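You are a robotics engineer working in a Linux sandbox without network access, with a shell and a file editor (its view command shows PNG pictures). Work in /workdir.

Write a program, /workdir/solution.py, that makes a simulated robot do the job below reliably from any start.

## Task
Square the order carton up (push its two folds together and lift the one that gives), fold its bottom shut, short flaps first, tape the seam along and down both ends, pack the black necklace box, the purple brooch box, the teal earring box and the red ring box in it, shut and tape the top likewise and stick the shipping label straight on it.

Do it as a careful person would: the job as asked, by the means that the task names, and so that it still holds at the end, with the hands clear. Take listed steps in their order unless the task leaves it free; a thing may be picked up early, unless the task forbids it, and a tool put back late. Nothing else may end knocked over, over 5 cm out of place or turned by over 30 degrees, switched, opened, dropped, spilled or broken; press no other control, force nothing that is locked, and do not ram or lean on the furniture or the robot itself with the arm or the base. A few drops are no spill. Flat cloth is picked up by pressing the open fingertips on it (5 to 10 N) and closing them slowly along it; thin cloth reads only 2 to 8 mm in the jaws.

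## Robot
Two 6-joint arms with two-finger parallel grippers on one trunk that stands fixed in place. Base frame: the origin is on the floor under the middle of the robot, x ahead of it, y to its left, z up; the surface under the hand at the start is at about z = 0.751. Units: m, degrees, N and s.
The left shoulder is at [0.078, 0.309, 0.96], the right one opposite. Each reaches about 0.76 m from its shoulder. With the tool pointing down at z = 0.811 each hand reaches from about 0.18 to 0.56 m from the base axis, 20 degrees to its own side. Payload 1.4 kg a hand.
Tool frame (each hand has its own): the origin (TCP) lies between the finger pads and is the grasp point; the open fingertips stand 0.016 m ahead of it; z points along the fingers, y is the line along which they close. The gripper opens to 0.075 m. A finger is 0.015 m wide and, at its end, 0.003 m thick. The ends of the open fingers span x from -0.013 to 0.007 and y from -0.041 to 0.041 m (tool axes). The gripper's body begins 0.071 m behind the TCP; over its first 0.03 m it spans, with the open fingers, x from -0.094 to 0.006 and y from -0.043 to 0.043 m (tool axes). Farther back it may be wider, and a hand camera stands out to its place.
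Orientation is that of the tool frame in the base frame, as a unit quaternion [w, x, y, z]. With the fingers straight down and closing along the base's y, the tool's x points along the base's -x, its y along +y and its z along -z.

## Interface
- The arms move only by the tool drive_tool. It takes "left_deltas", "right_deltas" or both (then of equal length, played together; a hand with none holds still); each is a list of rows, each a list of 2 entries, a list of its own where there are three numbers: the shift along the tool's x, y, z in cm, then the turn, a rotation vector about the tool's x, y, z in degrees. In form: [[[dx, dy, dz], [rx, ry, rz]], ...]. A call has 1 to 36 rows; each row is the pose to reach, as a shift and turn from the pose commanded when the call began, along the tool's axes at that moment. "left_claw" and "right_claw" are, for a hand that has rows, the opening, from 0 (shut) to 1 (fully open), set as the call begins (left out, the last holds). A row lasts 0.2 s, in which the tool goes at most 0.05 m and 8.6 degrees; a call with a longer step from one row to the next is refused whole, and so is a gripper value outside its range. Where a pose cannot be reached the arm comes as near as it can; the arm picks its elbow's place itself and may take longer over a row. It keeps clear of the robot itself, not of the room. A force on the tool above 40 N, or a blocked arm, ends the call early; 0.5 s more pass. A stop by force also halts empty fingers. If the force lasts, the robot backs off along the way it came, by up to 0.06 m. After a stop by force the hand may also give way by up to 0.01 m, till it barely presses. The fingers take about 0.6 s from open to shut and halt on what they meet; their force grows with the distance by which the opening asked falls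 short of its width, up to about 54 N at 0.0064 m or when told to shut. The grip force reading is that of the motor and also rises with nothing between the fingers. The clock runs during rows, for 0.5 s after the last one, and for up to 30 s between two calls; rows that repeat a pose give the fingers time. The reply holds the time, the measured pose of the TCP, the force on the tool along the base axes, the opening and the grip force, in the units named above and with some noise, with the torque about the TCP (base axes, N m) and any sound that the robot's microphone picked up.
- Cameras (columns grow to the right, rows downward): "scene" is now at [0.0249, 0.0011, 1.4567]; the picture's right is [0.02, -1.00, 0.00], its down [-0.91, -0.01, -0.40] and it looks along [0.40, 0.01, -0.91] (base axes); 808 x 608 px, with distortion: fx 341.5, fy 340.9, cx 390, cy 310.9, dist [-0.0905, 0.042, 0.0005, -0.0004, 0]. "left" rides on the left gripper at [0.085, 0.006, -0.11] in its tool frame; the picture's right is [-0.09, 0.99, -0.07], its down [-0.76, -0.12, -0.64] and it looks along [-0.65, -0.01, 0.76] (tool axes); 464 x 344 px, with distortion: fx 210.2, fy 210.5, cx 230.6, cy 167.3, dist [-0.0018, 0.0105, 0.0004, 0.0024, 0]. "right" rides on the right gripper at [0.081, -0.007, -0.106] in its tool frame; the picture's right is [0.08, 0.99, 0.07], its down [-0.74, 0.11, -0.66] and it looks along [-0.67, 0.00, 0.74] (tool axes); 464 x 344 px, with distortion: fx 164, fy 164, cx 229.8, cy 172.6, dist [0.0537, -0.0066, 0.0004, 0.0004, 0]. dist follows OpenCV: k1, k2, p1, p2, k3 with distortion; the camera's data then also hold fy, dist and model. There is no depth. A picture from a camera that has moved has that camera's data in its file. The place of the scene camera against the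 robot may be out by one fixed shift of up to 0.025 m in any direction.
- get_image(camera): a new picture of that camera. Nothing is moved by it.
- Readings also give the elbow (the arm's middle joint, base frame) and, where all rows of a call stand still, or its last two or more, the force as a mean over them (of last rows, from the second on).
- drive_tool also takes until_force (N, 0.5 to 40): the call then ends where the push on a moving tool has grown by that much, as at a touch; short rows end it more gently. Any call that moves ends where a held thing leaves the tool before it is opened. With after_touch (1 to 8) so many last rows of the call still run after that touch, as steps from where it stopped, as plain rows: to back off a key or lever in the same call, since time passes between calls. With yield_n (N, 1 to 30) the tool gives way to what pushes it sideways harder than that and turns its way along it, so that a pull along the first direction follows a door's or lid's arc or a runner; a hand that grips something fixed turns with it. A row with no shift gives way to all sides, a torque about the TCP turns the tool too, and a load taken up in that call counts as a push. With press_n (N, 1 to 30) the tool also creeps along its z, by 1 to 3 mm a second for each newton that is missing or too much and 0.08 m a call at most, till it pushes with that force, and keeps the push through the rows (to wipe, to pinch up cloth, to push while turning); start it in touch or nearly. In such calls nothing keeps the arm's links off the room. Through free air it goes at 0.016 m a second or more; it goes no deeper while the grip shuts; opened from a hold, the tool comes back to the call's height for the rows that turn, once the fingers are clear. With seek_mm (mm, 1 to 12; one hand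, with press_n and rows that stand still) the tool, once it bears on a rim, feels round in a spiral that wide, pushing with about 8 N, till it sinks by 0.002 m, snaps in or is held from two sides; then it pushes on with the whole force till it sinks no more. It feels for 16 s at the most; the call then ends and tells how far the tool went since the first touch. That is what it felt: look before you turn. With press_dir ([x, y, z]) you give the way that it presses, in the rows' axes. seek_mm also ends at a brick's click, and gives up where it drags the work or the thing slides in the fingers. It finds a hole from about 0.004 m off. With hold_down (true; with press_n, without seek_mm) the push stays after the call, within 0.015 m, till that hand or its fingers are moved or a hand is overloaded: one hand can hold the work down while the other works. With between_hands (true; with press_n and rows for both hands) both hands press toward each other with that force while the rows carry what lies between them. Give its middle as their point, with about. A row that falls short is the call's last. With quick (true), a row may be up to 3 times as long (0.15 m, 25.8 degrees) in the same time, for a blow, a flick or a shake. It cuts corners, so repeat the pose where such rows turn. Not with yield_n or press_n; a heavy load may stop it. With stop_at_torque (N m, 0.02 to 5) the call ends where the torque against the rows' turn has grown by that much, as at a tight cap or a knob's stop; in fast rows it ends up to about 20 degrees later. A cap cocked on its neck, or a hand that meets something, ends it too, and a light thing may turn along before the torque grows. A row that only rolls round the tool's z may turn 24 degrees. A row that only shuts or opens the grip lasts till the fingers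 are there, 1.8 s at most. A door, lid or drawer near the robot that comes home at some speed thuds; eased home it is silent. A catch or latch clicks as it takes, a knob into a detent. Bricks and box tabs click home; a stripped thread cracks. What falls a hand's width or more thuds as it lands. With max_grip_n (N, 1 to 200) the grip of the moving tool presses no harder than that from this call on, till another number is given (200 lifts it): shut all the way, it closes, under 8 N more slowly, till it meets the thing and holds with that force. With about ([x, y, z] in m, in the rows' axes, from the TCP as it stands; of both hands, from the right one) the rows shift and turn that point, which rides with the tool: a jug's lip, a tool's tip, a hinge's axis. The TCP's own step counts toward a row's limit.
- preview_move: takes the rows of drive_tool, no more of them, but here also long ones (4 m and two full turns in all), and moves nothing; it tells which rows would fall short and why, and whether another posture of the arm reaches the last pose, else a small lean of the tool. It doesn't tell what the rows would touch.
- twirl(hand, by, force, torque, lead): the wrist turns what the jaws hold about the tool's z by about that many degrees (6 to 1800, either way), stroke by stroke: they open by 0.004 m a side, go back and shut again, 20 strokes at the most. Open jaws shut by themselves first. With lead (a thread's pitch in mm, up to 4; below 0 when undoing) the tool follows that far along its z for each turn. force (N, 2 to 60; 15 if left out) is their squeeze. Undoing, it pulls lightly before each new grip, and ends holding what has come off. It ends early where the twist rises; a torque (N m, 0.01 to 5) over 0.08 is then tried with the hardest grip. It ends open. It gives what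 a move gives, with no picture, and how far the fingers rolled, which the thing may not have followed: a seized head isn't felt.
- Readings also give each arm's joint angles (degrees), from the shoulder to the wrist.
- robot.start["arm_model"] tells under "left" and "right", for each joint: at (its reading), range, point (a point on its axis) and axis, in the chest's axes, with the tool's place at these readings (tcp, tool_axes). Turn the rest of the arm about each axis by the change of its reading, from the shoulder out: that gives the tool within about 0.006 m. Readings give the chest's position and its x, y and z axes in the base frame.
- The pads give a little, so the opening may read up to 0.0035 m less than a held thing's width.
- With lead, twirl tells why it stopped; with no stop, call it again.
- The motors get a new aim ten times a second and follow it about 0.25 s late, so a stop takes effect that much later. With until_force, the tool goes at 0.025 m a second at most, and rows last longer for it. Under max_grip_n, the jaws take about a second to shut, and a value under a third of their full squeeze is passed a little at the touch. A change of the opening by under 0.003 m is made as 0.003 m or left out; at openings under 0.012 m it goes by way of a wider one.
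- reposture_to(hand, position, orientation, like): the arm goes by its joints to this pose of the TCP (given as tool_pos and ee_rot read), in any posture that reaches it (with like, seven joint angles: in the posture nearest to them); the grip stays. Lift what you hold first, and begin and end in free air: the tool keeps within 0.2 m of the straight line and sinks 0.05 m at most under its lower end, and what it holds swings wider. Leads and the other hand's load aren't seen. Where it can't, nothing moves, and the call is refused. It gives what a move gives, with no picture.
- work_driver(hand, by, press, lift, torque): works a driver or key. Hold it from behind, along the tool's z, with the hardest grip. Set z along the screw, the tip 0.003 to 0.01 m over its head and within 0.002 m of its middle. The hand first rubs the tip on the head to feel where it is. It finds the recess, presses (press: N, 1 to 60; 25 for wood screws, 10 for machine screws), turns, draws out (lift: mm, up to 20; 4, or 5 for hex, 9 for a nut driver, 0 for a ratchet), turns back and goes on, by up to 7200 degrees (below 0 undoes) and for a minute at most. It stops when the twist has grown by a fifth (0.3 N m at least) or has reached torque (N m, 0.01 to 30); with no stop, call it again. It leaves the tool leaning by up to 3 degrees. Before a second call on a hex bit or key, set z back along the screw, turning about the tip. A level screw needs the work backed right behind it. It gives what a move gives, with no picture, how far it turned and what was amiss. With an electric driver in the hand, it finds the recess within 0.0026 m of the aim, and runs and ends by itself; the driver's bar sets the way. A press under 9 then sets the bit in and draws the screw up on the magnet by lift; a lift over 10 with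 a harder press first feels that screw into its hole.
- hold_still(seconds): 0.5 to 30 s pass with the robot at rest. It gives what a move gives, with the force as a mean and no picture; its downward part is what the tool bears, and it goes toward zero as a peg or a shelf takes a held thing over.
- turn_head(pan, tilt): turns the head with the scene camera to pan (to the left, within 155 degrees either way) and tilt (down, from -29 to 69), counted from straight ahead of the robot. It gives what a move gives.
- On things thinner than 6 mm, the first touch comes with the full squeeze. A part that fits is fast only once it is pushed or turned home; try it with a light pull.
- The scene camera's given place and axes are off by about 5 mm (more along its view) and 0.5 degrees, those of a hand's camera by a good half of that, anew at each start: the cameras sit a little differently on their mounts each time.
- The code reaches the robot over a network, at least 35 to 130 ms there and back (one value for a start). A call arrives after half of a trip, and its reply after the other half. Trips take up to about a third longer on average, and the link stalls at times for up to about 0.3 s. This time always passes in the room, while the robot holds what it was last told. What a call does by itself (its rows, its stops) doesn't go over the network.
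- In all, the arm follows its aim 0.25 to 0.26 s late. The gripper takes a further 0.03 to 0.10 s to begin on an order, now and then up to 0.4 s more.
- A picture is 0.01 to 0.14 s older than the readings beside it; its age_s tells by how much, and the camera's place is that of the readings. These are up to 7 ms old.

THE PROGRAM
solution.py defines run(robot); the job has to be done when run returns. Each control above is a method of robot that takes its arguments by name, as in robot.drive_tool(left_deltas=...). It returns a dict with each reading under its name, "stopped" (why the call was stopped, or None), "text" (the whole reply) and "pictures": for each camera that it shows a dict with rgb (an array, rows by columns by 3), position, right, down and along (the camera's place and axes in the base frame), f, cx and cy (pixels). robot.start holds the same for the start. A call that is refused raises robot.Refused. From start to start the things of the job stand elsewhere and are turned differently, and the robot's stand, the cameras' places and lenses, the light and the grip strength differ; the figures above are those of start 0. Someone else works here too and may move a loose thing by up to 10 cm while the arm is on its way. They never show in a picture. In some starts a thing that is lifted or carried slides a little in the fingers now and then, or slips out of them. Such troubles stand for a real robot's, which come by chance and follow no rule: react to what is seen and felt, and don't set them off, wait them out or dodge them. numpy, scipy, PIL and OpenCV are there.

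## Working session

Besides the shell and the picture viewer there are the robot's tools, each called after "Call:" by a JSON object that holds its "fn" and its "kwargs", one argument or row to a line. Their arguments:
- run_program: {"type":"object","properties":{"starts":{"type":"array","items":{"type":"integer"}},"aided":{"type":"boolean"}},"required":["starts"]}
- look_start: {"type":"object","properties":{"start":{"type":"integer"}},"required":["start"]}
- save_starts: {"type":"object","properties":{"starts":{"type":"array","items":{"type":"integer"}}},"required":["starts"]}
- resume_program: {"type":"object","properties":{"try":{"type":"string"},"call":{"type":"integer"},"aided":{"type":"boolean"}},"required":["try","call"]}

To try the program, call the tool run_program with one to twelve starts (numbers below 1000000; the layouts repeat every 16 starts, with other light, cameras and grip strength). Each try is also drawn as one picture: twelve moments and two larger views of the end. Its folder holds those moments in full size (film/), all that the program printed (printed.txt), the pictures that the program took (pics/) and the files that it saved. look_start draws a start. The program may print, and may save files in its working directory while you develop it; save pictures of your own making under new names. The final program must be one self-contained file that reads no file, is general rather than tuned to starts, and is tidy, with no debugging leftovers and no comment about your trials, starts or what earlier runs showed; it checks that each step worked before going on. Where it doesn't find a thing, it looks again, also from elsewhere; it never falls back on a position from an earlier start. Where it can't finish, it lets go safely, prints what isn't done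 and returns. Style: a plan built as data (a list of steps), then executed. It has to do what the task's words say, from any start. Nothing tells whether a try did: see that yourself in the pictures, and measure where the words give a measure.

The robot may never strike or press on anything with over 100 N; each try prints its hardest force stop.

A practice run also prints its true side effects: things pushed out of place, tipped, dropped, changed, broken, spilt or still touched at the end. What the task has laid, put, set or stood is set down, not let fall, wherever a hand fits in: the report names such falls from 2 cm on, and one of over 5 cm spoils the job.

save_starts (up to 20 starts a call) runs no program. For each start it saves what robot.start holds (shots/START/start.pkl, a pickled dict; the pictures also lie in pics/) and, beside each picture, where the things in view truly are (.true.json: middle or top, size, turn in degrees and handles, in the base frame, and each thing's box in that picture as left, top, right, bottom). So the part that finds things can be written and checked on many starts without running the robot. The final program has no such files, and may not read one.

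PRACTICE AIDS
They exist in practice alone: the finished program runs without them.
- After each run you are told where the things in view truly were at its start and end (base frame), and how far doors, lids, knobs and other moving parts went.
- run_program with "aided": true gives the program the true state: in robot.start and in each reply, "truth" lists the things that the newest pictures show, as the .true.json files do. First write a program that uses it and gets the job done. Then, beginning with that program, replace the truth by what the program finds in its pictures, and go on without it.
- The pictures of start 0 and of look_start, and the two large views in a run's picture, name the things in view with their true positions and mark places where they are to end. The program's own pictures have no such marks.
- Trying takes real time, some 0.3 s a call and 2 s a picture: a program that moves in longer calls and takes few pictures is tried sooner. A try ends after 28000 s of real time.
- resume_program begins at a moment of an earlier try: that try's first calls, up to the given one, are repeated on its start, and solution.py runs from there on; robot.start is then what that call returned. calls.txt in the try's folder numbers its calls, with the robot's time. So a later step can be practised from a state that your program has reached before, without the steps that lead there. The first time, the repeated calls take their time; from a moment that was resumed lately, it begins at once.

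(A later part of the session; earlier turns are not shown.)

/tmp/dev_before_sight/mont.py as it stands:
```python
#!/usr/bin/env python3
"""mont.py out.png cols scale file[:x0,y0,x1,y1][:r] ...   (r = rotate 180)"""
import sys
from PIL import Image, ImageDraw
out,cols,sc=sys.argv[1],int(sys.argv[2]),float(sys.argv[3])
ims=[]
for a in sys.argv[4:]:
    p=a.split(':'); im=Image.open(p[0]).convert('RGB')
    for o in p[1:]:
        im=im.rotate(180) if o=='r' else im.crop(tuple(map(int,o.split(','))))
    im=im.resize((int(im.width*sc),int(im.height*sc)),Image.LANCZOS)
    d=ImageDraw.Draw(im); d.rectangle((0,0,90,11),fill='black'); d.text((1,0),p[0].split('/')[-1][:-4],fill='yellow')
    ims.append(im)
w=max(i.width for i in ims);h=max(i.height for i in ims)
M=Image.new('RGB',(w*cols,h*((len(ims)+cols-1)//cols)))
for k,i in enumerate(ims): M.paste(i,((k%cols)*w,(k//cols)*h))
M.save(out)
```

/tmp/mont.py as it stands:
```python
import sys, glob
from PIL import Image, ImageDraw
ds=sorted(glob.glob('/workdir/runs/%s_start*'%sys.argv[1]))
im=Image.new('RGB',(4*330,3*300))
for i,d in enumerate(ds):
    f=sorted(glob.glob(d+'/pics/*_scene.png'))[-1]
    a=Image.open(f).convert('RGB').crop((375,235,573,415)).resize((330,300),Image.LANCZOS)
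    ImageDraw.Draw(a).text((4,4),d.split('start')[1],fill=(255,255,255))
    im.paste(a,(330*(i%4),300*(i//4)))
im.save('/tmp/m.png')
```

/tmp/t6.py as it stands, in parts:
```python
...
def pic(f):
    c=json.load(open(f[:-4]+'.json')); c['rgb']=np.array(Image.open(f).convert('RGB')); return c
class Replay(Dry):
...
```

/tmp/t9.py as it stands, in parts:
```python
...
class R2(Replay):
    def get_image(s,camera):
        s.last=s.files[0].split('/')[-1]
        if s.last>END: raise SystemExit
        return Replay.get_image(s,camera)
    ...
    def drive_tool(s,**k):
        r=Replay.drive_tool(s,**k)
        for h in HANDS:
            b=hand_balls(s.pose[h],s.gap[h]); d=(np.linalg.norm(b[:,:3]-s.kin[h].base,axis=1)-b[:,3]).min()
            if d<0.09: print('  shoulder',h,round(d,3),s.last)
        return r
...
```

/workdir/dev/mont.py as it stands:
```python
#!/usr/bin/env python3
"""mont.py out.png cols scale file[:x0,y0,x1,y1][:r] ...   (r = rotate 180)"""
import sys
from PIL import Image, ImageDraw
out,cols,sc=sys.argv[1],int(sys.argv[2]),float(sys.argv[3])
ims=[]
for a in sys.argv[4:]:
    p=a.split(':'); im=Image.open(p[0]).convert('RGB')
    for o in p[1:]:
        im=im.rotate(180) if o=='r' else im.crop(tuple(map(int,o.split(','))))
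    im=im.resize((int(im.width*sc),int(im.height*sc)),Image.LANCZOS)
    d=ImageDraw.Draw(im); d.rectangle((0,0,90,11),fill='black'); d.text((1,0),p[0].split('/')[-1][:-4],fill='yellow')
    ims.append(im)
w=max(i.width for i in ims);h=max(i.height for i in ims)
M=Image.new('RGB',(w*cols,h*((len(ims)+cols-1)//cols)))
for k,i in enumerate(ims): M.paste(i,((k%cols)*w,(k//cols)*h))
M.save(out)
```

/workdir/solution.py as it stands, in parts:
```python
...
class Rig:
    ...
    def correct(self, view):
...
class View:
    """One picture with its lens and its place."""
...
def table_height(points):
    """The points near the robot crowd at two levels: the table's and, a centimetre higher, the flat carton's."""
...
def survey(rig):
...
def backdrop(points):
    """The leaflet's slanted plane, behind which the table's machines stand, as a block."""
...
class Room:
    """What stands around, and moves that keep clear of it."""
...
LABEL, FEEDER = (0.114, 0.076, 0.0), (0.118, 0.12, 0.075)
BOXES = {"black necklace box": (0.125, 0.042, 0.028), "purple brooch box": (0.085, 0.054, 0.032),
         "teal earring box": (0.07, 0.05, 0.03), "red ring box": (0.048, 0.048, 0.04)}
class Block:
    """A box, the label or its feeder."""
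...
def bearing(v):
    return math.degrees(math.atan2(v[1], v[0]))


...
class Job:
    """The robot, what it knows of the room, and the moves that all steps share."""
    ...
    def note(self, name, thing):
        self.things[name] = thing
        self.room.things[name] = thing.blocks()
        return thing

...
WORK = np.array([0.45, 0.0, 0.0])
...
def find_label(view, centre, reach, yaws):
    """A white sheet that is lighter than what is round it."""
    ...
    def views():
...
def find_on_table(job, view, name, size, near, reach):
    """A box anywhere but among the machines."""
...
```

```bash
cd /workdir && cat dev/sight_things.py | sed -n 1,140p; cd runs/140_start7178; python3 ../../dev/mont.py /tmp/m1.png 4 1.0 pics/263_scene.png:200,150,664,494 pics/270_scene.png:200,150,664,494 pics/273_right.png pics/281_scene.png:200,150,664,494 pics/285_scene.png:200,150,664,494 pics/288_left.png pics/292_right.png pics/313_right.png pics/317_left.png pics/321_left.png pics/323_scene.png:200,150,664,494 pics/394_right.png
```

```text
# ---------------------------------------------------------------- finding things in a picture

WORK = np.array([0.45, 0.0, 0.0])
COLOURS = dict(zip(BOXES, np.array([(4.25, 0.04, 0.08), (4.8, 0.3, -0.32), (5.0, -0.48, -0.19), (4.6, 0.92, 0.45)])[..., None, None]))
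CARD_TINT, TINT_MEASURE = np.array([0.2, 0.42]), np.array([[4.0, 14.0], [6.0, -9.0]])
GOLD = np.array([5.4, 0.15, 0.6])[:, None, None]


def best(finds):
    """Every finder gives a score and the thing."""
    return max(finds, key=lambda find: find[0])


def size_of(colours):
    return np.sqrt(np.sum(colours ** 2, -3))


def find_box(view, name, size, centre, reach, barred=None):
    """A box that stands at a centre's height: its lid has its colour, four edges and gold lettering."""
    def score(patch):
        inner = rims(patch, size, -0.01, -0.002)
        lid = inner.mean(0)
        gold = np.sum((patch(-0.014, 0.014, -0.004, 0.004) - lid) * (GOLD - lid), 0) / (size_of(GOLD - lid) ** 2 + 0.1)
        off = size_of((inner - COLOURS[name]) * [[[0.3]], [[1]], [[1]]]).mean(0)
        edges = np.sqrt(np.minimum(size_of(rims(patch, size, 0, 0.004) - rims(patch, size, -0.004, 0)), 0.8)).mean(0)
        return edges + np.minimum(2 * gold, 1) - 2 * off - size_of(inner - lid).mean(0)

    fits = []
    for points, p, R in scan(view, centre + size[2] * Z, reach, range(0, 180, 9), score, size[0] / 2 + 0.006, barred=barred)[:3]:
        share, box = fit_edges(view, Block(p - size[2] / 2 * Z, R, size).shifted, [0.004, 0.004, 6], spacing=0.003)
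        fits.append((points + 2 * share, box))
    return best(fits)


def find_label(view, centre, reach, yaws):
    """A white sheet that is lighter than what is round it."""
    def score(patch):
        inner = rims(patch, LABEL, -0.008, -0.002)
        step = np.minimum(np.einsum("i,sixy->sxy", [1, -1, -1], inner - rims(patch, LABEL, 0.002, 0.008)), 1)
        return step.mean(0) + step.min(0) - 2 * size_of(inner[:, 1:]).mean(0) + np.minimum(inner[:, 0].min(0) - 5.1, 0)

    points, p, R = scan(view, centre, reach, yaws, score, LABEL[0] / 2 + 0.008)[0]
    share, label = fit_edges(view, Block(p, R, LABEL).shifted, [0.004, 0.004, 4], (3, 2, 2), spacing=0.003)
    return points + share, label


def find_held_label(view, tip, way):
    """The label as it droops from the fingertips."""
    def model(x):
        R = turn(Z, bearing(way) + x[2]) @ turn(Y, DROOP + x[3])
        return Block(tip + R @ [LABEL[0] / 2 - LABEL_BITE + x[0], x[1], 0], R, LABEL)

    light, red, yellow = np.moveaxis(view.planes[::2, ::2], 2, 0)
    white, spread = np.clip(np.minimum(light - 5, 0.2 - np.hypot(red, yellow - 0.04)) * 15, -0.6, 1), [0.002, 0.002, 6, 6]
    first, _ = tune(lambda x: (white.size - covered(view, white, model(x).blocks())) / 5, np.zeros(4), spread, 8, 30)
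    share, label = fit_edges(view, lambda x: model(first + x), spread, (3, 2, 2), spacing=0.003)
    return share * (covered(view, white, label.blocks()) > 30), label
```

View /tmp/m1.png

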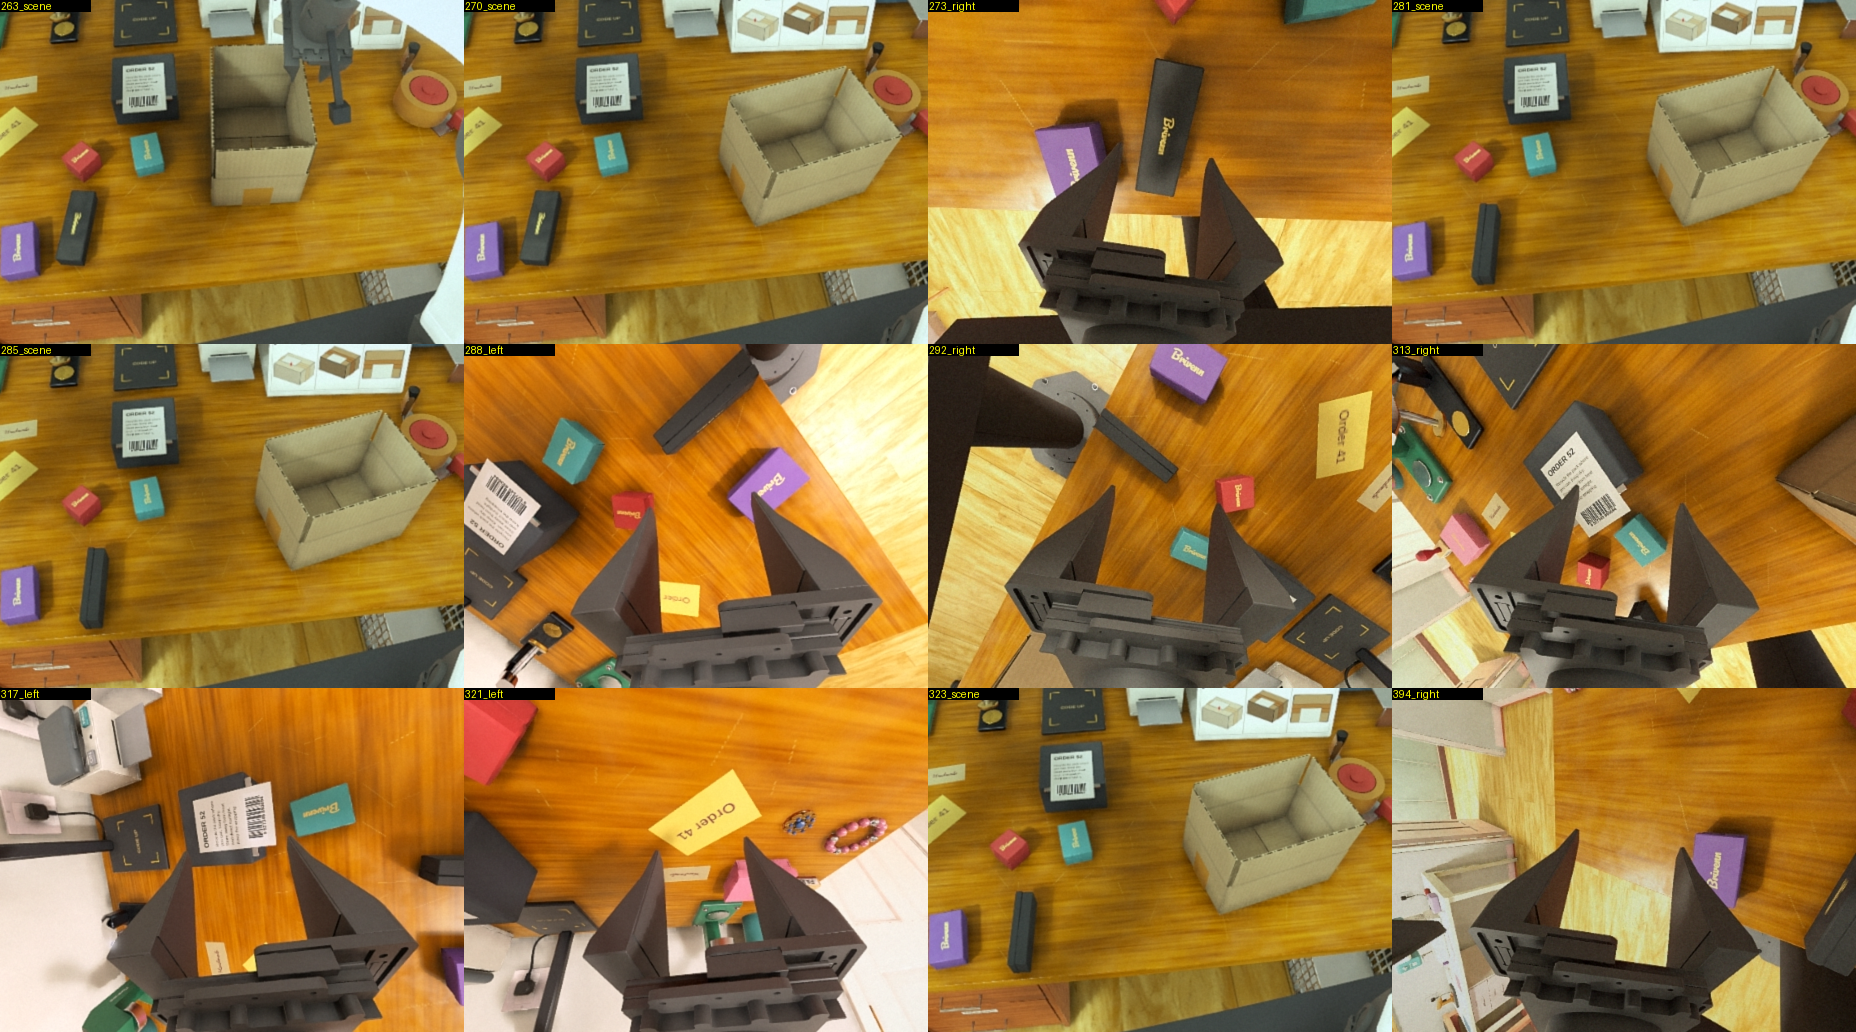

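```bash
cd /workdir && cat dev/replay.py; echo ------; cat /tmp/t9.py | head -60; echo -----; sed -n 245,275p runs/140_start7178/calls.txt; ls runs/140_start7178; cat dev/main.py; grep -n "BOXES *=" -A3 dev/*.py | head
```

```text
import sys,json,glob,pickle; sys.path.insert(0,'/tmp')
from PIL import Image
import importlib; M=importlib.import_module(sys.argv[1] if __name__=='__main__' else 'old'); globals().update({k:v for k,v in vars(M).items() if not k.startswith('__')})
src=open('/workdir/dev/dry.py').read(); exec(src[src.index('class Dry'):src.index('    def hold_still')])
def pic(f):
    c=json.load(open(f[:-4]+'.json')); c['rgb']=np.array(Image.open(f).convert('RGB')); return c
class Replay(Dry):
    def __init__(s,d):
        Dry.__init__(s,int(d.split('start')[1])); s.files=sorted(glob.glob(d+'/pics/*.png'))[3:]
    def hold_still(s,seconds): return s.reply()
    def turn_head(s,**k): return s.reply()
    def get_image(s,camera):
        f=s.files.pop(0); assert camera in f,(f,camera); return dict(s.reply(),pictures={camera:pic(f)})
if __name__=='__main__':
  for d in ('runs/129_start4034','runs/128_start4034'):
    job=Job(Replay(d)); views,points=survey(job.rig); level=table_height(points)
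    s,flat=find_flat_carton(views[-1],level); col=tints(views[-1],flat)
    print(d,round(level,4),job.rig.mount['scene'].round(4),len(points),round(s,2),flat.place.round(3),col.round(2).tolist())
    z=points[(points[:,0]>0.2)&(points[:,0]<0.75)&(np.abs(points[:,1])<0.6),2]; print('  hist from .740 by 2mm',np.histogram(z,np.arange(0.740,0.7721,0.002))[0])
    v=View(pic('runs/128_start4034/pics/150_scene.png')); v.camera='scene'; job.rig.correct(v)
    s,c=find_carton(v,Carton([0.395,-0.19,level+DEPTH/2+FLAP],turn(Z,-100),90),col); print('  ',round(s,2),c.place.round(3),round(c.skew,1))
------
import sys; sys.path.insert(0,'/tmp')
from t6 import *
import t6; M=t6.M
class R2(Replay):
    def get_image(s,camera):
        s.last=s.files[0].split('/')[-1]
        if s.last>END: raise SystemExit
        return Replay.get_image(s,camera)
    def reposture_to(s,**k): return s.reply()
    def drive_tool(s,**k):
        r=Replay.drive_tool(s,**k)
        for h in HANDS:
            b=hand_balls(s.pose[h],s.gap[h]); d=(np.linalg.norm(b[:,:3]-s.kin[h].base,axis=1)-b[:,3]).min()
            if d<0.09: print('  shoulder',h,round(d,3),s.last)
        return r
robot=R2(sys.argv[1]); END=sys.argv[2]; robot.last=''
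cu=M.check_unmoved; prev=[]
def terms(job,guess,earlier):
    there,c=M.find_carton(job.view,guess,job.tints)
    here,before=(M.fit_edges(v,m.shifted,[0.002, 0.002, 1, 1] + [0.5] * 4, (2, 2))[0] for v,m in ((job.view,guess),(job.without_arms(earlier),c)))
    g=M.gulf(c.place,guess.place)
    return there,here,before,g,not(g<0.01 or there<here+0.06),not(g<0.01 or there<max(here,before)+0.06)
def cu2(job):
    try: cu(job)
    finally:
        t=terms(job,job.carton,job.carton_view); s=''
        if prev and prev[-1] is not job.carton_view:
            r=[terms(job,job.carton.moved(*job.carton.place+[d*math.cos(a),d*math.sin(a),0]),prev[-1]) for d in (0.04,0.08) for a in (0,1.57,3.14,4.71)]
            s='moves caught old %d new %d of 8'%(sum(x[4] for x in r),sum(x[5] for x in r))
        print(robot.last,'there %.2f here %.2f before %.2f gulf %.3f old %d new %d'%t,s,flush=True); prev.append(job.carton_view)
M.check_unmoved=cu2
ck=M.check
def soft(ok,why):
    if not ok and 'moved' in why: ck(ok,why)
M.check=soft
M.run(robot)
-----
245 459.7 s drive_tool
246 464.3 s drive_tool
247 465.4 s hold_still
248 466.6 s drive_tool
249 467.6 s drive_tool
250 468.8 s drive_tool
251 474.3 s drive_tool
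252 474.4 s get_image
253 476.6 s get_image
254 477.0 s get_image
255 479.4 s get_image
256 484.7 s get_image
257 493.2 s drive_tool
258 494.0 s drive_tool
259 494.1 s get_image
260 496.2 s drive_tool
261 506.2 s drive_tool
262 507.0 s drive_tool
263 507.1 s get_image
264 510.8 s drive_tool
265 517.3 s hold_still
266 517.4 s get_image
267 520.0 s get_image
268 520.5 s get_image
269 523.0 s get_image
270 528.2 s get_image
271 536.5 s drive_tool
272 537.4 s drive_tool
273 537.5 s get_image
274 539.7 s drive_tool
275 546.1 s hold_still
calls.txt
film
film.png
pics
printed.txt
solution.py


# ---------------------------------------------------------------- the plan

# Each step is a list of actions, which pass over what is done already, and the test that it has worked.
Step = namedtuple("Step", "what actions worked")
TAPING = [partial(right_gun, until=is_gun_handy), fold_long_flaps, take_gun, tape_seam, put_gun_back]
PLAN = [
    Step("find the things", [look_around], knows_all_things),
    Step("square the carton up", [make_room, place_flat_carton, open_carton, stand_carton_up, square_carton], is_square),
    Step("shut and tape its bottom", [tuck_short_flaps, partial(place_carton, places=FOR_THE_BOTTOM), *TAPING], is_taped),
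    Step("turn it over", [turn_carton_over], is_turned_over),
    *(Step(f"pack the {name}",
           [partial(place_carton, places=FOR_PACKING), partial(take_out_fallen_box, name=name), partial(pack_box, name=name)],
           partial(is_packed, name=name)) for name in BOXES),
    Step("shut and tape its top",
         [partial(place_carton, places=FOR_THE_TOP), partial(fold_short_flaps, usual=BENDING), trap_short_flaps, *TAPING], is_taped),
    Step("stick the shipping label on it", [take_label, stick_label], is_labelled),
    Step("leave the tape gun as it lay", [look_again, partial(right_gun, until=is_gun_home)], is_gun_home),
]
TRIES = 7


def let_go(job):
    """After trouble: take the hands off everything and set down what they still hold."""
    room, mishaps = job.room, (Trouble, job.rig.robot.Refused)
    job.rig.take(job.rig.robot.hold_still(seconds=0.5))
    for hand in ("right", "left"):
        arm = job.arm[hand]
        if arm.gap < 0.008 and room.carried.get(hand, "label") != "label":
            job.fallen.add(room.carried[hand])
            room.drop(hand)
        if job.is_parked(hand):
            continue
        with suppress(*mishaps):
            job.bear(**{hand: NONE})
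            if hand not in room.carried:
                job.jaws(hand, arm.gap + 0.015, max_grip_n=200)
        with suppress(*mishaps):
            arm.at, up = TIP, raised(arm.aim, 0.05)
            job.rig.swing({hand: up if arm.margin(up) > 0 else arm.want + LIFT}, step=0.02)
    for hand, name in list(room.carried.items()):
        if name == "gun":
            put_gun_back(job)
        elif name in BOXES:
            set_box_down(job, hand)
    with suppress(*mishaps):
        job.park("right")
    job.park()


def attempt(job, step):
    """Do a step. After trouble, let go, look how things stand and go on from there."""
    job.troubles = []
    while len(job.troubles) < TRIES:
        try:
            if job.troubles:
                let_go(job)
                look_again(job)
                if step.worked(job):
                    return True
            for action in step.actions:
                action(job)
            check(step.worked(job), "the pictures do not show it done")
            return True
        except (Trouble, job.rig.robot.Refused) as trouble:
            job.troubles.append(str(trouble))
            print(f"Trouble while trying to {step.what}: {trouble}.")
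    return False


def run(robot):
    job = Job(robot)
    for k, step in enumerate(PLAN):
        if not attempt(job, step):
            with suppress(Trouble, robot.Refused):
                let_go(job)
            print(f"Given up, because {job.troubles[-1]}. Not done: {'; '.join(later.what for later in PLAN[k:])}.")
            return
    print("The order is packed, taped and labelled.")
dev/exp31.py:1:BOXES = {"black necklace box": (0.125, 0.042, 0.028), "purple brooch box": (0.085, 0.054, 0.032), "teal earring box": (0.07, 0.05, 0.03), "red ring box": (0.048, 0.048, 0.04)}
dev/exp31.py-2-# along, across, camera end, pitch, lean, grip offset
dev/exp31.py-3-SLOTS = {"black necklace box": (-0.025, 0.042, -1, 15, 25, -0.005), "purple brooch box": (0.043, -0.035, 1, 13, -21, -0.02),
dev/exp31.py-4-         "teal earring box": (-0.046, -0.029, -1, 15, -18, -0.014), "red ring box": (0.07, 0.039, 1, 8, 20, -0.001)}
--
dev/exp32.py:1:BOXES = {"black necklace box": (0.125, 0.042, 0.028), "purple brooch box": (0.085, 0.054, 0.032), "teal earring box": (0.07, 0.05, 0.03), "red ring box": (0.048, 0.048, 0.04)}
dev/exp32.py-2-# along, across, camera end, pitch, lean, grip offset, slide
dev/exp32.py-3-SLOTS = {"black necklace box": (-0.03, 0.005, -1, 16, 6, -0.007, -0.047), "purple brooch box": (-0.048, 0.02, -1, 15, 17, -0.02, 0),
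dev/exp32.py-4-         "teal earring box": (0.052, 0.015, 1, 17, 13, -0.014, 0.03), "red ring box": (0.068, -0.014, 1, 7, -7, -0.003, 0)}
--
```

Call:
{"fn": "save_starts", "kwargs": {
  "starts": [7178]
}}

```text
shots/7178: start.pkl, pics/000_scene.true.json, pics/000_right.true.json, pics/000_left.true.json
```

```bash
cd /workdir && cat final.sh; ls; cat build.sh 2>/dev/null; grep -n "^BOXES" -A2 dev/room.py dev/job.py dev/cam.py dev/kin.py; grep -n "def scan" -A42 dev/cam.py dev/room.py dev/sight*.py | cut -d- -f3- | head -90; grep -n "def rims" -A10 solution.py; grep -n "def fit_edges" -A40 solution.py
```

```text
#!/bin/sh
# builds the final, self-contained solution.py (and a copy final_solution.py)
cd /workdir/dev
cat head.txt kin.py rig.py cam.py calib.py room.py job.py sight_things.py sight_gun.py sight_carton.py see.py erect.py flaps.py tape.py pack.py label.py main.py \
 | grep -v "^ *\(log(\|note_seen(\|after_call(\|after_look(\|rig\.debug = \|p, R = right.pose; d = \)" > ../solution.py
python3 - <<'EOP'
s = open('/workdir/solution.py').read()
for a, b in (("""        model = start.get("arm_model")
        self.want = self.kin.from_reading(model[hand]["at"]) if model else self.q
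""", """        self.want = self.kin.from_reading(start["arm_model"][hand]["at"])
"""), (' if h in robot.start.get("pictures", ())}', '}')):
    assert a in s
    s = s.replace(a, b)
open('/workdir/solution.py', 'w').write(s)
EOP
cd ..; cp solution.py /workdir/dev/final_solution.txt
python3 - <<'EOP'
import ast, builtins, re
src = open('/workdir/solution.py').read(); tree = ast.parse(src)
stored = {n.id for n in ast.walk(tree) if isinstance(n, ast.Name) and not isinstance(n.ctx, ast.Load)} | {n.name for n in ast.walk(tree) if isinstance(n, (ast.FunctionDef, ast.ClassDef, ast.ExceptHandler))} | {n.arg for n in ast.walk(tree) if isinstance(n, ast.arg)} | {(a.asname or a.name) for n in ast.walk(tree) if isinstance(n, (ast.Import, ast.ImportFrom)) for a in n.names}
loaded = {n.id for n in ast.walk(tree) if isinstance(n, ast.Name) and isinstance(n.ctx, ast.Load)}
attrs = {n.attr for n in ast.walk(tree) if isinstance(n, ast.Attribute) and isinstance(n.ctx, ast.Load)}
print('undefined', loaded - stored - set(dir(builtins)))
print('unused', stored - loaded - attrs - {'_', 'run', '__init__', None}, {n.attr for n in ast.walk(tree) if isinstance(n, ast.Attribute)} - attrs)
for f in ast.walk(tree):
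    if isinstance(f, ast.FunctionDef):
        s = {n.id for n in ast.walk(f) if isinstance(n, ast.Name) and isinstance(n.ctx, ast.Store)} | {a.arg for a in f.args.args}
        u = s - {n.id for n in ast.walk(f) if isinstance(n, ast.Name) and isinstance(n.ctx, ast.Load)} - {'_', 'self'}
        if u: print('  unused in', f.name, u)
print(len(src.split('\n')), 'lines; longest', max(map(len, src.split('\n'))))
EOP
__pycache__
dev
dryall.sh
final.sh
gl
lg
lq
mk.sh
pics
runs
sh.py
shots
solution.py
start0
sub.py
tc.sh
v
dev/room.py:234:BOXES = {"black necklace box": (0.125, 0.042, 0.028), "purple brooch box": (0.085, 0.054, 0.032),
dev/room.py-235-         "teal earring box": (0.07, 0.05, 0.03), "red ring box": (0.048, 0.048, 0.04)}
dev/room.py-236-
dev/cam.py:78:def scan(view, centre, reach, yaws, score, extent, cell=0.002, barred=None):
    """Where a flat pattern fits at the height of a centre and within reach of it: a score, place and axes for each yaw, the best first.

    score(patch) rates all places at once; patch(x0, x1, y0, y1) is the mean colour of a rectangle in the pattern's axes.
    barred(places) tells where it cannot be.
    """
    n, m = round(reach / cell), round(extent / cell) + 1
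    steps = np.arange(-n - m, n + m) + 0.5
    grid = cell * np.stack(np.meshgrid(steps, steps, 0, indexing="ij"), -1)[:, :, 0]
    spots = grid[m:m + 2 * n + 1, m:m + 2 * n + 1].reshape(-1, 3) - cell / 2 * LEVEL
    beyond, found = np.linalg.norm(spots, axis=1) > reach, []
    for yaw in yaws:
        R = turn(Z, yaw)
        sums = np.moveaxis(cv2.integral(sample(view.planes, view.project(centre + grid @ R.T))), 2, 0).copy()

        def patch(*bounds):
            ends = np.sort(np.reshape(bounds, (2, 2))).ravel()
            a, b, c, d = (slice(k, k + 2 * n + 1) for k in np.round(ends / cell).astype(int) + m)
            return (sums[:, b, d] - sums[:, a, d] - sums[:, b, c] + sums[:, a, c]) / ((b.start - a.start) * (d.start - c.start))

        places = centre + spots @ R.T
        scores = np.where(beyond | barred(places) if barred else beyond, -np.inf, score(patch).ravel())
        found.append((scores.max(), places[scores.argmax()], R))
    return sorted(found, key=lambda f: -f[0])


def rims(patch, size, a, b):
    """The colours of four strips along a rectangle's sides, from a to b outside them."""
    x, y = np.array(size[:2]) / 2
    return np.array([patch(s * (x + a), s * (x + b), -y, y) for s in (1, -1)] + [patch(-x, x, s * (y + a), s * (y + b)) for s in (1, -1)])


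def on_blocks(blocks, owner, local):
    """Points given in the blocks' own measures, -1 to 1."""
    return blocks[owner, :3] + np.einsum("nij,nj->ni", blocks[owner, 3:12].reshape(-1, 3, 3), local * blocks[owner, 12:])


def hidden(eye, points, blocks):
    """Which points lie behind or inside some blocks."""
    axes, half = blocks[:, 3:12].reshape(-1, 3, 3), np.maximum(blocks[:, 12:, None] - 1e-5, 0)
    start = np.einsum("ni,nij->nj", eye - blocks[:, :3], axes)[..., None]
    slowness = 1 / (axes.transpose(0, 2, 1) @ (points - eye).T + 1e-12)
    middle, span = -start * slowness, half * np.abs(slowness)
511:def rims(patch, size, a, b):
512-    """The colours of four strips along a rectangle's sides, from a to b outside them."""
513-    x, y = np.array(size[:2]) / 2
514-    return np.array([patch(s * (x + a), s * (x + b), -y, y) for s in (1, -1)] + [patch(-x, x, s * (y + a), s * (y + b)) for s in (1, -1)])
515-
516-
517-def on_blocks(blocks, owner, local):
518-    """Points given in the blocks' own measures, -1 to 1."""
519-    return blocks[owner, :3] + np.einsum("nij,nj->ni", blocks[owner, 3:12].reshape(-1, 3, 3), local * blocks[owner, 12:])
520-
521-
578:def fit_edges(view, model, spread, reaches=(5, 4, 4, 3, 3, 2, 2), spacing=0.005):
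579-    """Move a model onto the picture's edges, from model(0) on. Returns the share of its outlines that lie on one, and the model."""
580-    spread, x, share = np.array(spread), np.zeros(len(spread)), 0.0
581-    marks = edge_marks(model(x).blocks(), spacing)
582-    for reach in reaches:
583-        shown, pixels, normal, strength = edge_profile(view, model(x * spread).blocks(), marks, reach)
584-        rows, inner, offsets = np.arange(len(pixels)), strength[:, 1:-1], np.arange(0.5 - reach, reach, 0.5)
585-        peaks = np.where((inner >= strength[:, :-2]) & (inner >= strength[:, 2:]), inner, 0)
586-        k = (peaks * np.exp(-0.5 * (offsets / reach) ** 2)).argmax(1)
587-        low, top, high = strength[rows, k], strength[rows, k + 1], strength[rows, k + 2]
588-        miss = offsets[k] + np.clip(0.25 * (high - low) / (2 * top - low - high + 1e-9), -0.25, 0.25)
589-        weight, step = support(peaks[rows, k]), np.zeros(len(x))
590-        moved = [view.project(on_blocks(model((x + e) * spread).blocks(), *shown)) - pixels for e in 0.01 * np.eye(len(x))]
591-        slope = 100 * np.sum(moved * normal, 2).T
592-        for scale in (reach, 0.7 * reach):
593-            w = weight / (1 + ((miss - slope @ step) / scale) ** 2) ** 2 / 2
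594-            step = np.linalg.solve((slope.T * w) @ slope + np.eye(len(x)), (slope.T * w) @ miss - x)
595-        x += step
596-        share = np.sum(weight / (1 + ((miss - slope @ step) / 1.5) ** 2)) / max(len(miss), 12)
597-    return share, model(x * spread)
598-
599-
600-# ---------------------------------------------------------------- self-calibration
601-
602-MIRROR = np.array([-1, 1, 1, 1, -1, -1])
603-SURVEY = np.array([[15, 25, 66, 80, 6, 6], [-17, 25, 55, 82, 14, -60], [8, 8, 98, 52, -12, -80],
604-                   [27, -15, 138, 20, -22, -23], [37, -4, 116, 35, -29, 15], [11, 38, 58, 82, -2, 87],
605-                   [-14, 12, 100, 42, 35, 80], [-32, 0, 142, 4, 59, 50], [-32, 0, 108, 45, 32, -20]], float)
606-ASIDE = np.array([-70.0, 8, 90, 75, 0, 0])
607-
608-
609-def both(q):
610-    return {"left": q * MIRROR, "right": q}
611-
612-
613-def features(view):
614-    """Directions (camera axes) and descriptors of the picture's spots, the gripper left out."""
615-    spots, words = cv2.SIFT_create(1500, contrastThreshold=0.015).detectAndCompute(cv2.cvtColor(view.rgb, cv2.COLOR_RGB2GRAY), None)
616-    rays = view.rays(np.array([s.pt for s in spots]) - 0.25)
617-    rays /= np.linalg.norm(rays, axis=1, keepdims=True)
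618-    return rays @ view.R, np.sqrt(words / words.sum(1, keepdims=True))
```

```bash
cd /workdir && cp solution.py /tmp/old.py && cat > /tmp/t10.py <<'E'
import sys; sys.path.insert(0,'/tmp')
from t6 import *
d='runs/140_start7178'
job=Job(Replay(d)); views,points=survey(job.rig)
job.room=room=Room(job.rig,table_height(points)); room.things["back"]=[backdrop(points)]
near = WORK + [0.12, 0.06, job.room.level + FEEDER[2]]
s,label=find_label(views[-1], near, 0.28, range(-54, 55, 6)); job.note('label',label)
job.note("feeder", Block(label.p + label.R @ [0.026, 0, -FEEDER[2] / 2], label.R, FEEDER))
name="black necklace box"
for n in (270,281,282,283,285,296,300,306,310,323,336):
    v=View(pic(d+'/pics/%d_scene.png'%n)); v.camera='scene'; job.rig.correct(v)
    out=[]
    for near,reach in ((np.array([0.37,0.1,0]),0.12),(WORK,0.4)):
      for order in np.array([[X,Y,Z],[X,Z,Y]]):
        s,b=find_on_table(job,v,name,BOXES[name]@order,near,reach); out.append('%.2f %s %d'%(s,b.p[:2].round(3),bearing(b.R[:,0])))
    print(n,' | '.join(out))
E
python3 /tmp/t10.py
```

```text
270 2.92 [0.399 0.118] 165 | 2.06 [0.389 0.114] 163 | 2.92 [0.399 0.118] 165 | 2.08 [0.389 0.114] 163
281 0.89 [0.353 0.091] 167 | 1.17 [0.349 0.087] 175 | 1.23 [ 0.528 -0.017] -179 | 1.36 [0.178 0.273] 142
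282 0.91 [0.353 0.09 ] 167 | 1.21 [0.35  0.087] 175 | 1.23 [ 0.529 -0.017] -179 | 1.38 [0.178 0.273] 143
283 0.87 [0.353 0.09 ] 166 | 1.25 [0.349 0.088] 175 | 1.19 [ 0.529 -0.017] -178 | 1.35 [0.179 0.274] 143
285 0.90 [0.353 0.09 ] 167 | 1.23 [0.349 0.087] 174 | 1.23 [ 0.529 -0.017] -179 | 1.36 [0.179 0.274] 143
296 0.89 [0.353 0.089] 168 | 1.18 [0.349 0.087] 175 | 1.21 [ 0.529 -0.017] -179 | 1.33 [0.179 0.274] 142
300 0.93 [0.353 0.089] 168 | 1.19 [0.349 0.087] 174 | 1.20 [ 0.528 -0.017] -179 | 1.38 [0.178 0.273] 144
306 0.87 [0.353 0.089] 169 | 1.20 [0.349 0.087] 175 | 1.25 [ 0.529 -0.017] -178 | 1.35 [0.179 0.274] 141
310 0.91 [0.353 0.09 ] 167 | 1.24 [0.349 0.087] 174 | 1.21 [ 0.528 -0.017] -179 | 1.34 [0.179 0.275] 143
323 0.89 [0.353 0.089] 169 | 1.25 [0.35  0.087] 174 | 1.23 [ 0.528 -0.017] -179 | 1.35 [0.179 0.274] 142
336 0.88 [0.353 0.09 ] 168 | 1.21 [0.349 0.088] 175 | 1.24 [ 0.528 -0.017] -178 | 1.35 [0.178 0.274] 143
```

```bash
cd /workdir && sed -n 236,252p runs/140_start7178/calls.txt; sed -n 1,77p dev/cam.py; grep -n "^def covered" -A16 solution.py; grep -n "^def tune" -A18 solution.py; grep -n "def without_arms" -B12 -A16 solution.py; grep -n "^LENGTH\|^DEPTH\|^FEEDER" solution.py; grep -n '"table"' solution.py | head
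```

```text
236 441.9 s drive_tool
237 445.3 s drive_tool
238 446.6 s drive_tool
239 447.6 s drive_tool
240 449.3 s drive_tool
241 449.4 s get_image
242 451.7 s get_image
243 457.5 s drive_tool
244 457.8 s get_image
245 459.7 s drive_tool
246 464.3 s drive_tool
247 465.4 s hold_still
248 466.6 s drive_tool
249 467.6 s drive_tool
250 468.8 s drive_tool
251 474.3 s drive_tool
252 474.4 s get_image


# ---------------------------------------------------------------- pictures

MIX = np.float32([[0.3, 0.5, 0.2], [1, -1, 0], [0.5, 0.5, -1]])
FAINT = 0.1


class View:
    """One picture with its lens and its place."""

    def __init__(self, pic):
        self.rgb = np.ascontiguousarray(pic["rgb"], np.uint8)
        self.p = np.array(pic["position"], float)
        u, _, vt = np.linalg.svd(np.column_stack([pic["right"], pic["down"], pic["along"]]))
        self.R = u @ vt
        self.given = self.p, self.R
        self.f = np.array([pic["f"], pic.get("fy", pic["f"])], float)
        self.c = np.array([pic["cx"], pic["cy"]], float)
        self.dist = np.array(pic.get("dist", np.zeros(5)), float)
        self.cover(np.zeros((0, 4)))

    @cached_property
    def smooth(self):
        return cv2.GaussianBlur(self.rgb.astype(np.float32), (0, 0), 0.6) + 12

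    @cached_property
    def planes(self):
        """The picture as lightness and two colour differences, which shadows change little."""
        return np.log(self.smooth) @ MIX.T

    def project(self, points):
        """Pixels of points; those behind or far beside the camera land far outside the picture."""
        local = (np.asarray(points, float) - self.p) @ self.R
        depth = np.maximum(local[..., 2], 1e-3)
        x, y = local[..., 0] / depth, local[..., 1] / depth
        k1, k2, p1, p2, k3 = self.dist
        r2 = np.minimum(x * x + y * y, 3.5)
        s = 1 + r2 * (k1 + r2 * (k2 + r2 * k3))
        a, b = np.clip(x, -2, 2), np.clip(y, -2, 2)
        return np.stack([x * s + 2 * p1 * a * b + p2 * (r2 + 2 * a * a),
                         y * s + p1 * (r2 + 2 * b * b) + 2 * p2 * a * b], -1) * self.f + self.c

    def rays(self, pixels):
        pixels = np.asarray(pixels, float)
        K = np.array([[self.f[0], 0, self.c[0]], [0, self.f[1], self.c[1]], [0, 0, 1]])
        n = cv2.undistortPointsIter(pixels.reshape(-1, 1, 2), K, self.dist, None, None, (cv2.TERM_CRITERIA_COUNT, 25, 0))
        return (np.c_[n.reshape(-1, 2), np.ones(len(n))] @ self.R.T).reshape(pixels.shape[:-1] + (3,))

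    def on_level(self, pixels, z):
        d = self.rays(pixels)
        return self.p + d * ((z - self.p[2]) / d[..., 2:])

    def cover(self, balls):
        """Leave out the picture's rim and what some balls hide."""
        self.free = np.zeros(self.rgb.shape[:2], np.uint8)
        self.free[3:-3, 3:-3] = 1
        depth = (balls[:, :3] - self.p) @ self.R[:, 2]
        for ball, distance in zip(balls[depth > 0.05], depth[depth > 0.05]):
            radius = (1.25 * ball[3] + 0.007) * self.f[0] / distance
            cv2.circle(self.free, self.project(ball[:3]).astype(int).tolist(), round(radius), 0, -1)

    def cells(self, pixels):
        """The rows and columns of some pixels."""
        return tuple(np.moveaxis(np.clip(pixels[..., ::-1] + 0.5, 0, np.subtract(self.free.shape, 1)).astype(int), -1, 0))

    def shows(self, pixels):
        return self.free[self.cells(pixels)] > 0


def sample(image, pixels):
    """Image values between the pixels."""
    grid = np.asarray(pixels, np.float32)
    flat = grid.reshape(-1, grid.shape[-2], 2)
    return cv2.remap(image, flat, None, cv2.INTER_LINEAR, borderMode=cv2.BORDER_REPLICATE).reshape(grid.shape[:-1] + image.shape[2:])


569:def covered(view, likely, blocks):
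570-    """The sum of a half-size map over the patch that some thin plates make in the picture."""
571-    corners = on_blocks(blocks, np.arange(len(blocks)).repeat(4), np.tile([(-1, -1, 0), (1, -1, 0), (1, 1, 0), (-1, 1, 0)], (len(blocks), 1)))
572-    mask = np.zeros(likely.shape, np.uint8)
573-    for plate in view.project(corners).reshape(-1, 4, 2):
574-        cv2.fillConvexPoly(mask, np.int32(8 * np.clip(plate, -999, 1999)), 1, shift=4)
575-    return likely[mask & view.free[::2, ::2] > 0].sum()
576-
577-
578-def fit_edges(view, model, spread, reaches=(5, 4, 4, 3, 3, 2, 2), spacing=0.005):
579-    """Move a model onto the picture's edges, from model(0) on. Returns the share of its outlines that lie on one, and the model."""
580-    spread, x, share = np.array(spread), np.zeros(len(spread)), 0.0
581-    marks = edge_marks(model(x).blocks(), spacing)
582-    for reach in reaches:
583-        shown, pixels, normal, strength = edge_profile(view, model(x * spread).blocks(), marks, reach)
584-        rows, inner, offsets = np.arange(len(pixels)), strength[:, 1:-1], np.arange(0.5 - reach, reach, 0.5)
585-        peaks = np.where((inner >= strength[:, :-2]) & (inner >= strength[:, 2:]), inner, 0)
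795:def tune(cost, usual, spread, rounds=7, batch=30):
796-    """The values near the usual ones for which a cost is least, and that cost."""
797-    usual, spread = np.array(usual, float), np.array(spread, float)
798-    dice = np.random.default_rng(0)
799-    tried = [(cost(usual), np.zeros(len(usual)))]
800-    width = np.full(len(usual), 1.2)
801-    for k in range(rounds if tried[0][0] > 0.02 else 0):
802-        for _ in range(batch if k else 2 * batch):
803-            x = tried[dice.integers(min(len(tried), 4)) if k else 0][1] + width * dice.standard_normal(len(usual))
804-            if k == 0 or 0.1 * x @ x < tried[3][0]:
805-                tried.append((cost(usual + x * spread) + 0.1 * x @ x, x))
806-        tried.sort(key=lambda t: t[0])
807-        width = 0.4 * width + 0.4 * np.std([x for _, x in tried[:6]], 0)
808-    total, x = tried[0]
809-    return usual + x * spread, total - 0.1 * x @ x
810-
811-
812-class Room:
813-    """What stands around, and moves that keep clear of it."""
1155-    def is_parked(self, hand):
1156-        return np.abs(self.arm[hand].want - PARK[hand]).max() < 3
1157-
1158-    def park(self, *hands):
1159-        for hand in hands or HANDS:
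1160-            if not self.is_parked(hand):
1161-                self.go(hand, PARK[hand])
1162-
1163-    def look(self, camera="scene"):
1164-        self.view = self.without_arms(self.rig.look(camera))
1165-        return self.view
1166-
1167:    def without_arms(self, view):
1168-        """Leave out of a picture what the arms hide where they are now."""
1169-        view.cover(np.vstack([self.room.balls(hand, arm.bent) for hand, arm in self.arm.items()]))
1170-        return view
1171-
1172-    def heard(self, sound):
1173-        return sound in self.rig.reply["text"].partition("heard")[2].partition("\n")[0]
1174-
1175-    def expect(self, carton):
1176-        self.carton = carton
1177-        self.room.things["carton"] = carton.blocks()
1178-        return carton
1179-
1180-    def note(self, name, thing):
1181-        self.things[name] = thing
1182-        self.room.things[name] = thing.blocks()
1183-        return thing
960:LENGTH, WIDTH, DEPTH, FLAP, CARD = 0.21, 0.145, 0.095, 0.073, 0.003
817:        self.things = {"table": [block([0.9, 0, level - 0.1], np.eye(3), [1.6, 3, 0.2])],
828:        blocks, (back,) = self.blocks([name, "table"]), self.things["back"]
1635:    room, blocks = job.room, job.room.blocks(["carton", "table"])
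1704:        c, blocks = job.carton, room.blocks(["carton", "table"])
2220:    room, arm, blocks = job.room, job.arm["right"], job.room.blocks(["table"])
2322:    return job.things["gun"].R[2, 2] > 0.9 and job.room.squeeze({"right": gun_grasp(job)}, 0.06, job.room.blocks(["gun", "table"])) < 4
2333:    others, table = room.blocks(["gun", "table"]), np.array(room.things["table"])
2359:    others, table = room.blocks(["gun", "table"]), np.array(room.things["table"])
2423:    others, table = room.blocks([name, "table"]), np.array(room.things["table"])
```

```bash
cd /workdir && cat dev/inject138.txt; grep -l "not between the fingers" runs/*/printed.txt | tail -40 | tr '\n' ' '
```

```text
import sys as _sys
_state = {"shear": 0, "tuck": 0}
_move, _fold, _let_go, _place, _see = Job.move, fold_short_flaps, let_go, place_carton, see_carton


def _mv(self, goals, **options):
    _move(self, goals, **options)
    if _sys._getframe(1).f_code.co_name == "square_carton" and isinstance(goals, list) and len(goals) == 14 and not _state["shear"]:
        _state["shear"] = 1
        raise Trouble("injected")


def fold_short_flaps(job, usual):
    _state["tuck"] += 1
    print("tuck at", job.carton.place.round(3), "goal", tucking_place(job).round(3))
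    _fold(job, {h: (s, 128, x) for h, (s, _, x) in usual.items()} if _state["tuck"] == 1 else usual)
    print("  flaps", job.carton.flaps[0].round(), "skew", round(job.carton.skew))


def let_go(job):
    print("TROUBLE", job.troubles[-1], round(job.rig.reply["clock"]))
    _let_go(job)


def place_carton(job, places):
    before = job.carton.place.round(3)
    _place(job, places)
    print("placed", before, "->", job.carton.place.round(3), job.carton.flaps[0].round(), round(job.carton.skew))


Job.move = _mv
PLAN = PLAN[:3]
runs/064_start0/printed.txt runs/064_start5/printed.txt runs/067_start38/printed.txt runs/069_start41/printed.txt runs/069_start46/printed.txt runs/073_start40/printed.txt runs/073_start48/printed.txt runs/073_start49/printed.txt runs/073_start50/printed.txt runs/073_start51/printed.txt runs/073_start52/printed.txt runs/073_start59/printed.txt runs/073_start60/printed.txt runs/075_start49/printed.txt runs/077_start49/printed.txt runs/078_start49/printed.txt runs/079_start49/printed.txt runs/083_start54/printed.txt runs/088_start58/printed.txt runs/091_start67/printed.txt runs/091_start70/printed.txt runs/091_start72/printed.txt runs/095_start113/printed.txt runs/095_start115/printed.txt runs/095_start117/printed.txt runs/100_start335/printed.txt runs/104_start422/printed.txt runs/104_start430/printed.txt runs/113_start571/printed.txt runs/113_start614/printed.txt runs/113_start618/printed.txt runs/114_start571/printed.txt runs/115_start571/printed.txt runs/139_start6007/printed.txt runs/139_start6051/printed.txt runs/139_start6085/printed.txt runs/139_start6102/printed.txt runs/139_start6174/printed.txt runs/140_start7100/printed.txt runs/140_start7178/printed.txt 
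```

```bash
cd /workdir && cat > solution.py <<'E'
def run(robot):
    def show(tag, r):
        print(tag, r["right_tool_pos"], r["right_wrist_force"], r["right_finger_gap"], r["stopped"] if "stopped" in r else None)
        g = robot.get_image(camera="right")
        for t in g.get("truth", []):
            if "necklace box" in str(t): print("   ", str(t)[:300])
    show("after descent", robot.start)
    show("after grip", robot.drive_tool(right_deltas=[[[0, 0, 0], [0, 0, 0]]], right_claw=0, max_grip_n=18))
    show("after open", robot.drive_tool(right_deltas=[[[0, 0, 0], [0, 0, 0]]], right_claw=0.8, max_grip_n=200))
E
```

```text
(no output)
```

Call:
{"fn": "resume_program", "kwargs": {
  "try": "140_start7178",
  "call": 245,
  "aided": true
}}

```text
start 7178: the program ran to its end; ended at 466 s after 5 calls; force stops 0; side effects: order necklace is still touched; picture: runs/142_start7178/film.png
truly, at the start (base frame, m): order carton middle [0.531, -0.232, 0.758], turned -111.0 degrees; black necklace box middle [0.4, 0.118, 0.77], turned 75.0 degrees; order carton inside top [0.492, -0.217, 0.832], turned -111.0 degrees; purple brooch box middle [0.342, -0.016, 0.772], turned 149.0 degrees; teal earring box middle [0.52, -0.013, 0.771], turned -88.0 degrees; red ring box middle [0.525, 0.101, 0.776], turned -51.0 degrees; shipping label middle [0.628, -0.027, 0.831], turned -96.0 degrees; order carton back bottom flap middle [0.399, -0.336, 0.766], turned to 0.0 degrees (shut 90.0, open 0.0); order carton front bottom flap middle [0.452, -0.201, 0.758], turned to 0.0 degrees (shut 90.0, open 0.0); order carton left bottom flap middle [0.468, -0.172, 0.764], turned to 0.0 degrees (shut 90.0, open 0.0); order carton back wall middle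 [0.478, -0.367, 0.766], turned to 178.0 degrees (shut 90.0, open 0.0); order carton left wall middle [0.543, -0.202, 0.764], turned to 2.0 degrees (shut 90.0, open 0.0); order carton back top flap middle [0.556, -0.398, 0.766], turned to 0.0 degrees (shut 90.0, open 0.0); order carton front top flap middle [0.609, -0.263, 0.758], turned to 0.0 degrees (shut 90.0, open 0.0); order carton left top flap middle [0.618, -0.232, 0.764], turned to 0.0 degrees (shut 90.0, open 0.0); flower brooch middle [0.639, 0.374, 0.761], turned 174.0 degrees
truly, at the end (base frame, m): order carton middle [0.351, -0.333, 0.805], turned 97.0 degrees; black necklace box middle [0.36, 0.074, 0.779], turned 82.0 degrees; purple brooch box middle [0.374, 0.212, 0.772], turned -90.0 degrees; teal earring box middle [0.52, -0.013, 0.771], turned -88.0 degrees; red ring box middle [0.525, 0.101, 0.776], turned -51.0 degrees; shipping label middle [0.628, -0.027, 0.831], turned -96.0 degrees; order slip middle [0.635, 0.253, 0.756], turned -50.0 degrees; label feeder middle [0.654, -0.03, 0.794], turned -96.0 degrees; order carton right wall middle [0.411, -0.215, 0.805], turned to 87.3 degrees (shut 90.0, open 0.0); flower brooch middle [0.639, 0.374, 0.761], turned 174.0 degrees; order carton right top flap middle [0.41, -0.216, 0.886], turned to 1.2 degrees (shut 90.0, open 0.0); order carton right bottom flap middle [0.417, -0.251, 0.761], turned to 90.0 degrees (shut 90.0, open 0.0); hang tag middle [0.756, 0.231, 0.756], turned -91.0 degrees; bead bracelet middle [0.67, 0.471, 0.762]; order carton back bottom flap middle [0.461, -0.313, 0.758], turned to 90.3 degrees (shut 90.0, open 0.0); order carton back wall middle [0.497, -0.308, 0.805], turned to 92.7 degrees (shut 90.0, open 0.0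)
truly, parts that move: order carton back bottom flap turns from 90 (shut) to 0 (open) degrees: 0 at the start, -5.1 to 90.3 on the way, 90.3 at the end; order carton front bottom flap turns from 90 (shut) to 0 (open) degrees: 0 at the start, -1.6 to 90.4 on the way, 90.3 at the end; order carton left bottom flap turns from 90 (shut) to 0 (open) degrees: 0 at the start, -0.3 to 165.2 on the way, 90 at the end; order carton back wall turns from 90 (shut) to 0 (open) degrees: 178 at the start, 45 to 178 on the way, 92.7 at the end; order carton left wall turns from 90 (shut) to 0 (open) degrees: 2 at the start, 2 to 135 on the way, 87.3 at the end; order carton back top flap turns from 90 (shut) to 0 (open) degrees: 0 at the start, 0 to 2.3 on the way, -0 at the end; order carton front top flap turns from 90 (shut) to 0 (open) degrees: 0 at the start, -1.4 to 1.5 on the way, -1 at the end; order carton left top flap turns from 90 (shut) to 0 (open) degrees: 0 at the start, 0 to 0 on the way, 0 at the end
after descent [0.3901, 0.1385, 0.8114] [-0.4, -0.6, 6.7] 0.064 None
    {'name': 'black necklace box', 'centre': [0.36, 0.077, 0.77], 'size': [0.042, 0.125, 0.028], 'yaw': 76.0, 'tilt': 0, 'foot_top_z': [0.756, 0.784]}
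after grip [0.3871, 0.1399, 0.7887] [-3.4, -4.0, 1.3] 0.0 None
    {'name': 'black necklace box', 'centre': [0.364, 0.096, 0.777], 'size': [0.042, 0.125, 0.028], 'yaw': 117.0, 'tilt': 90, 'foot_top_z': [0.756, 0.798]}
after open [0.3877, 0.1412, 0.7892] [0.0, 1.8, 0.8] 0.0601 None
    {'name': 'black necklace box', 'centre': [0.36, 0.074, 0.779], 'size': [0.042, 0.125, 0.028], 'yaw': 82.0, 'tilt': 79, 'foot_top_z': [0.756, 0.803]}
```

```bash
cd /workdir && cp dev/final_139.txt solution.py && ls runs | tail -2
```

```text
140_start7178
142_start7178
```

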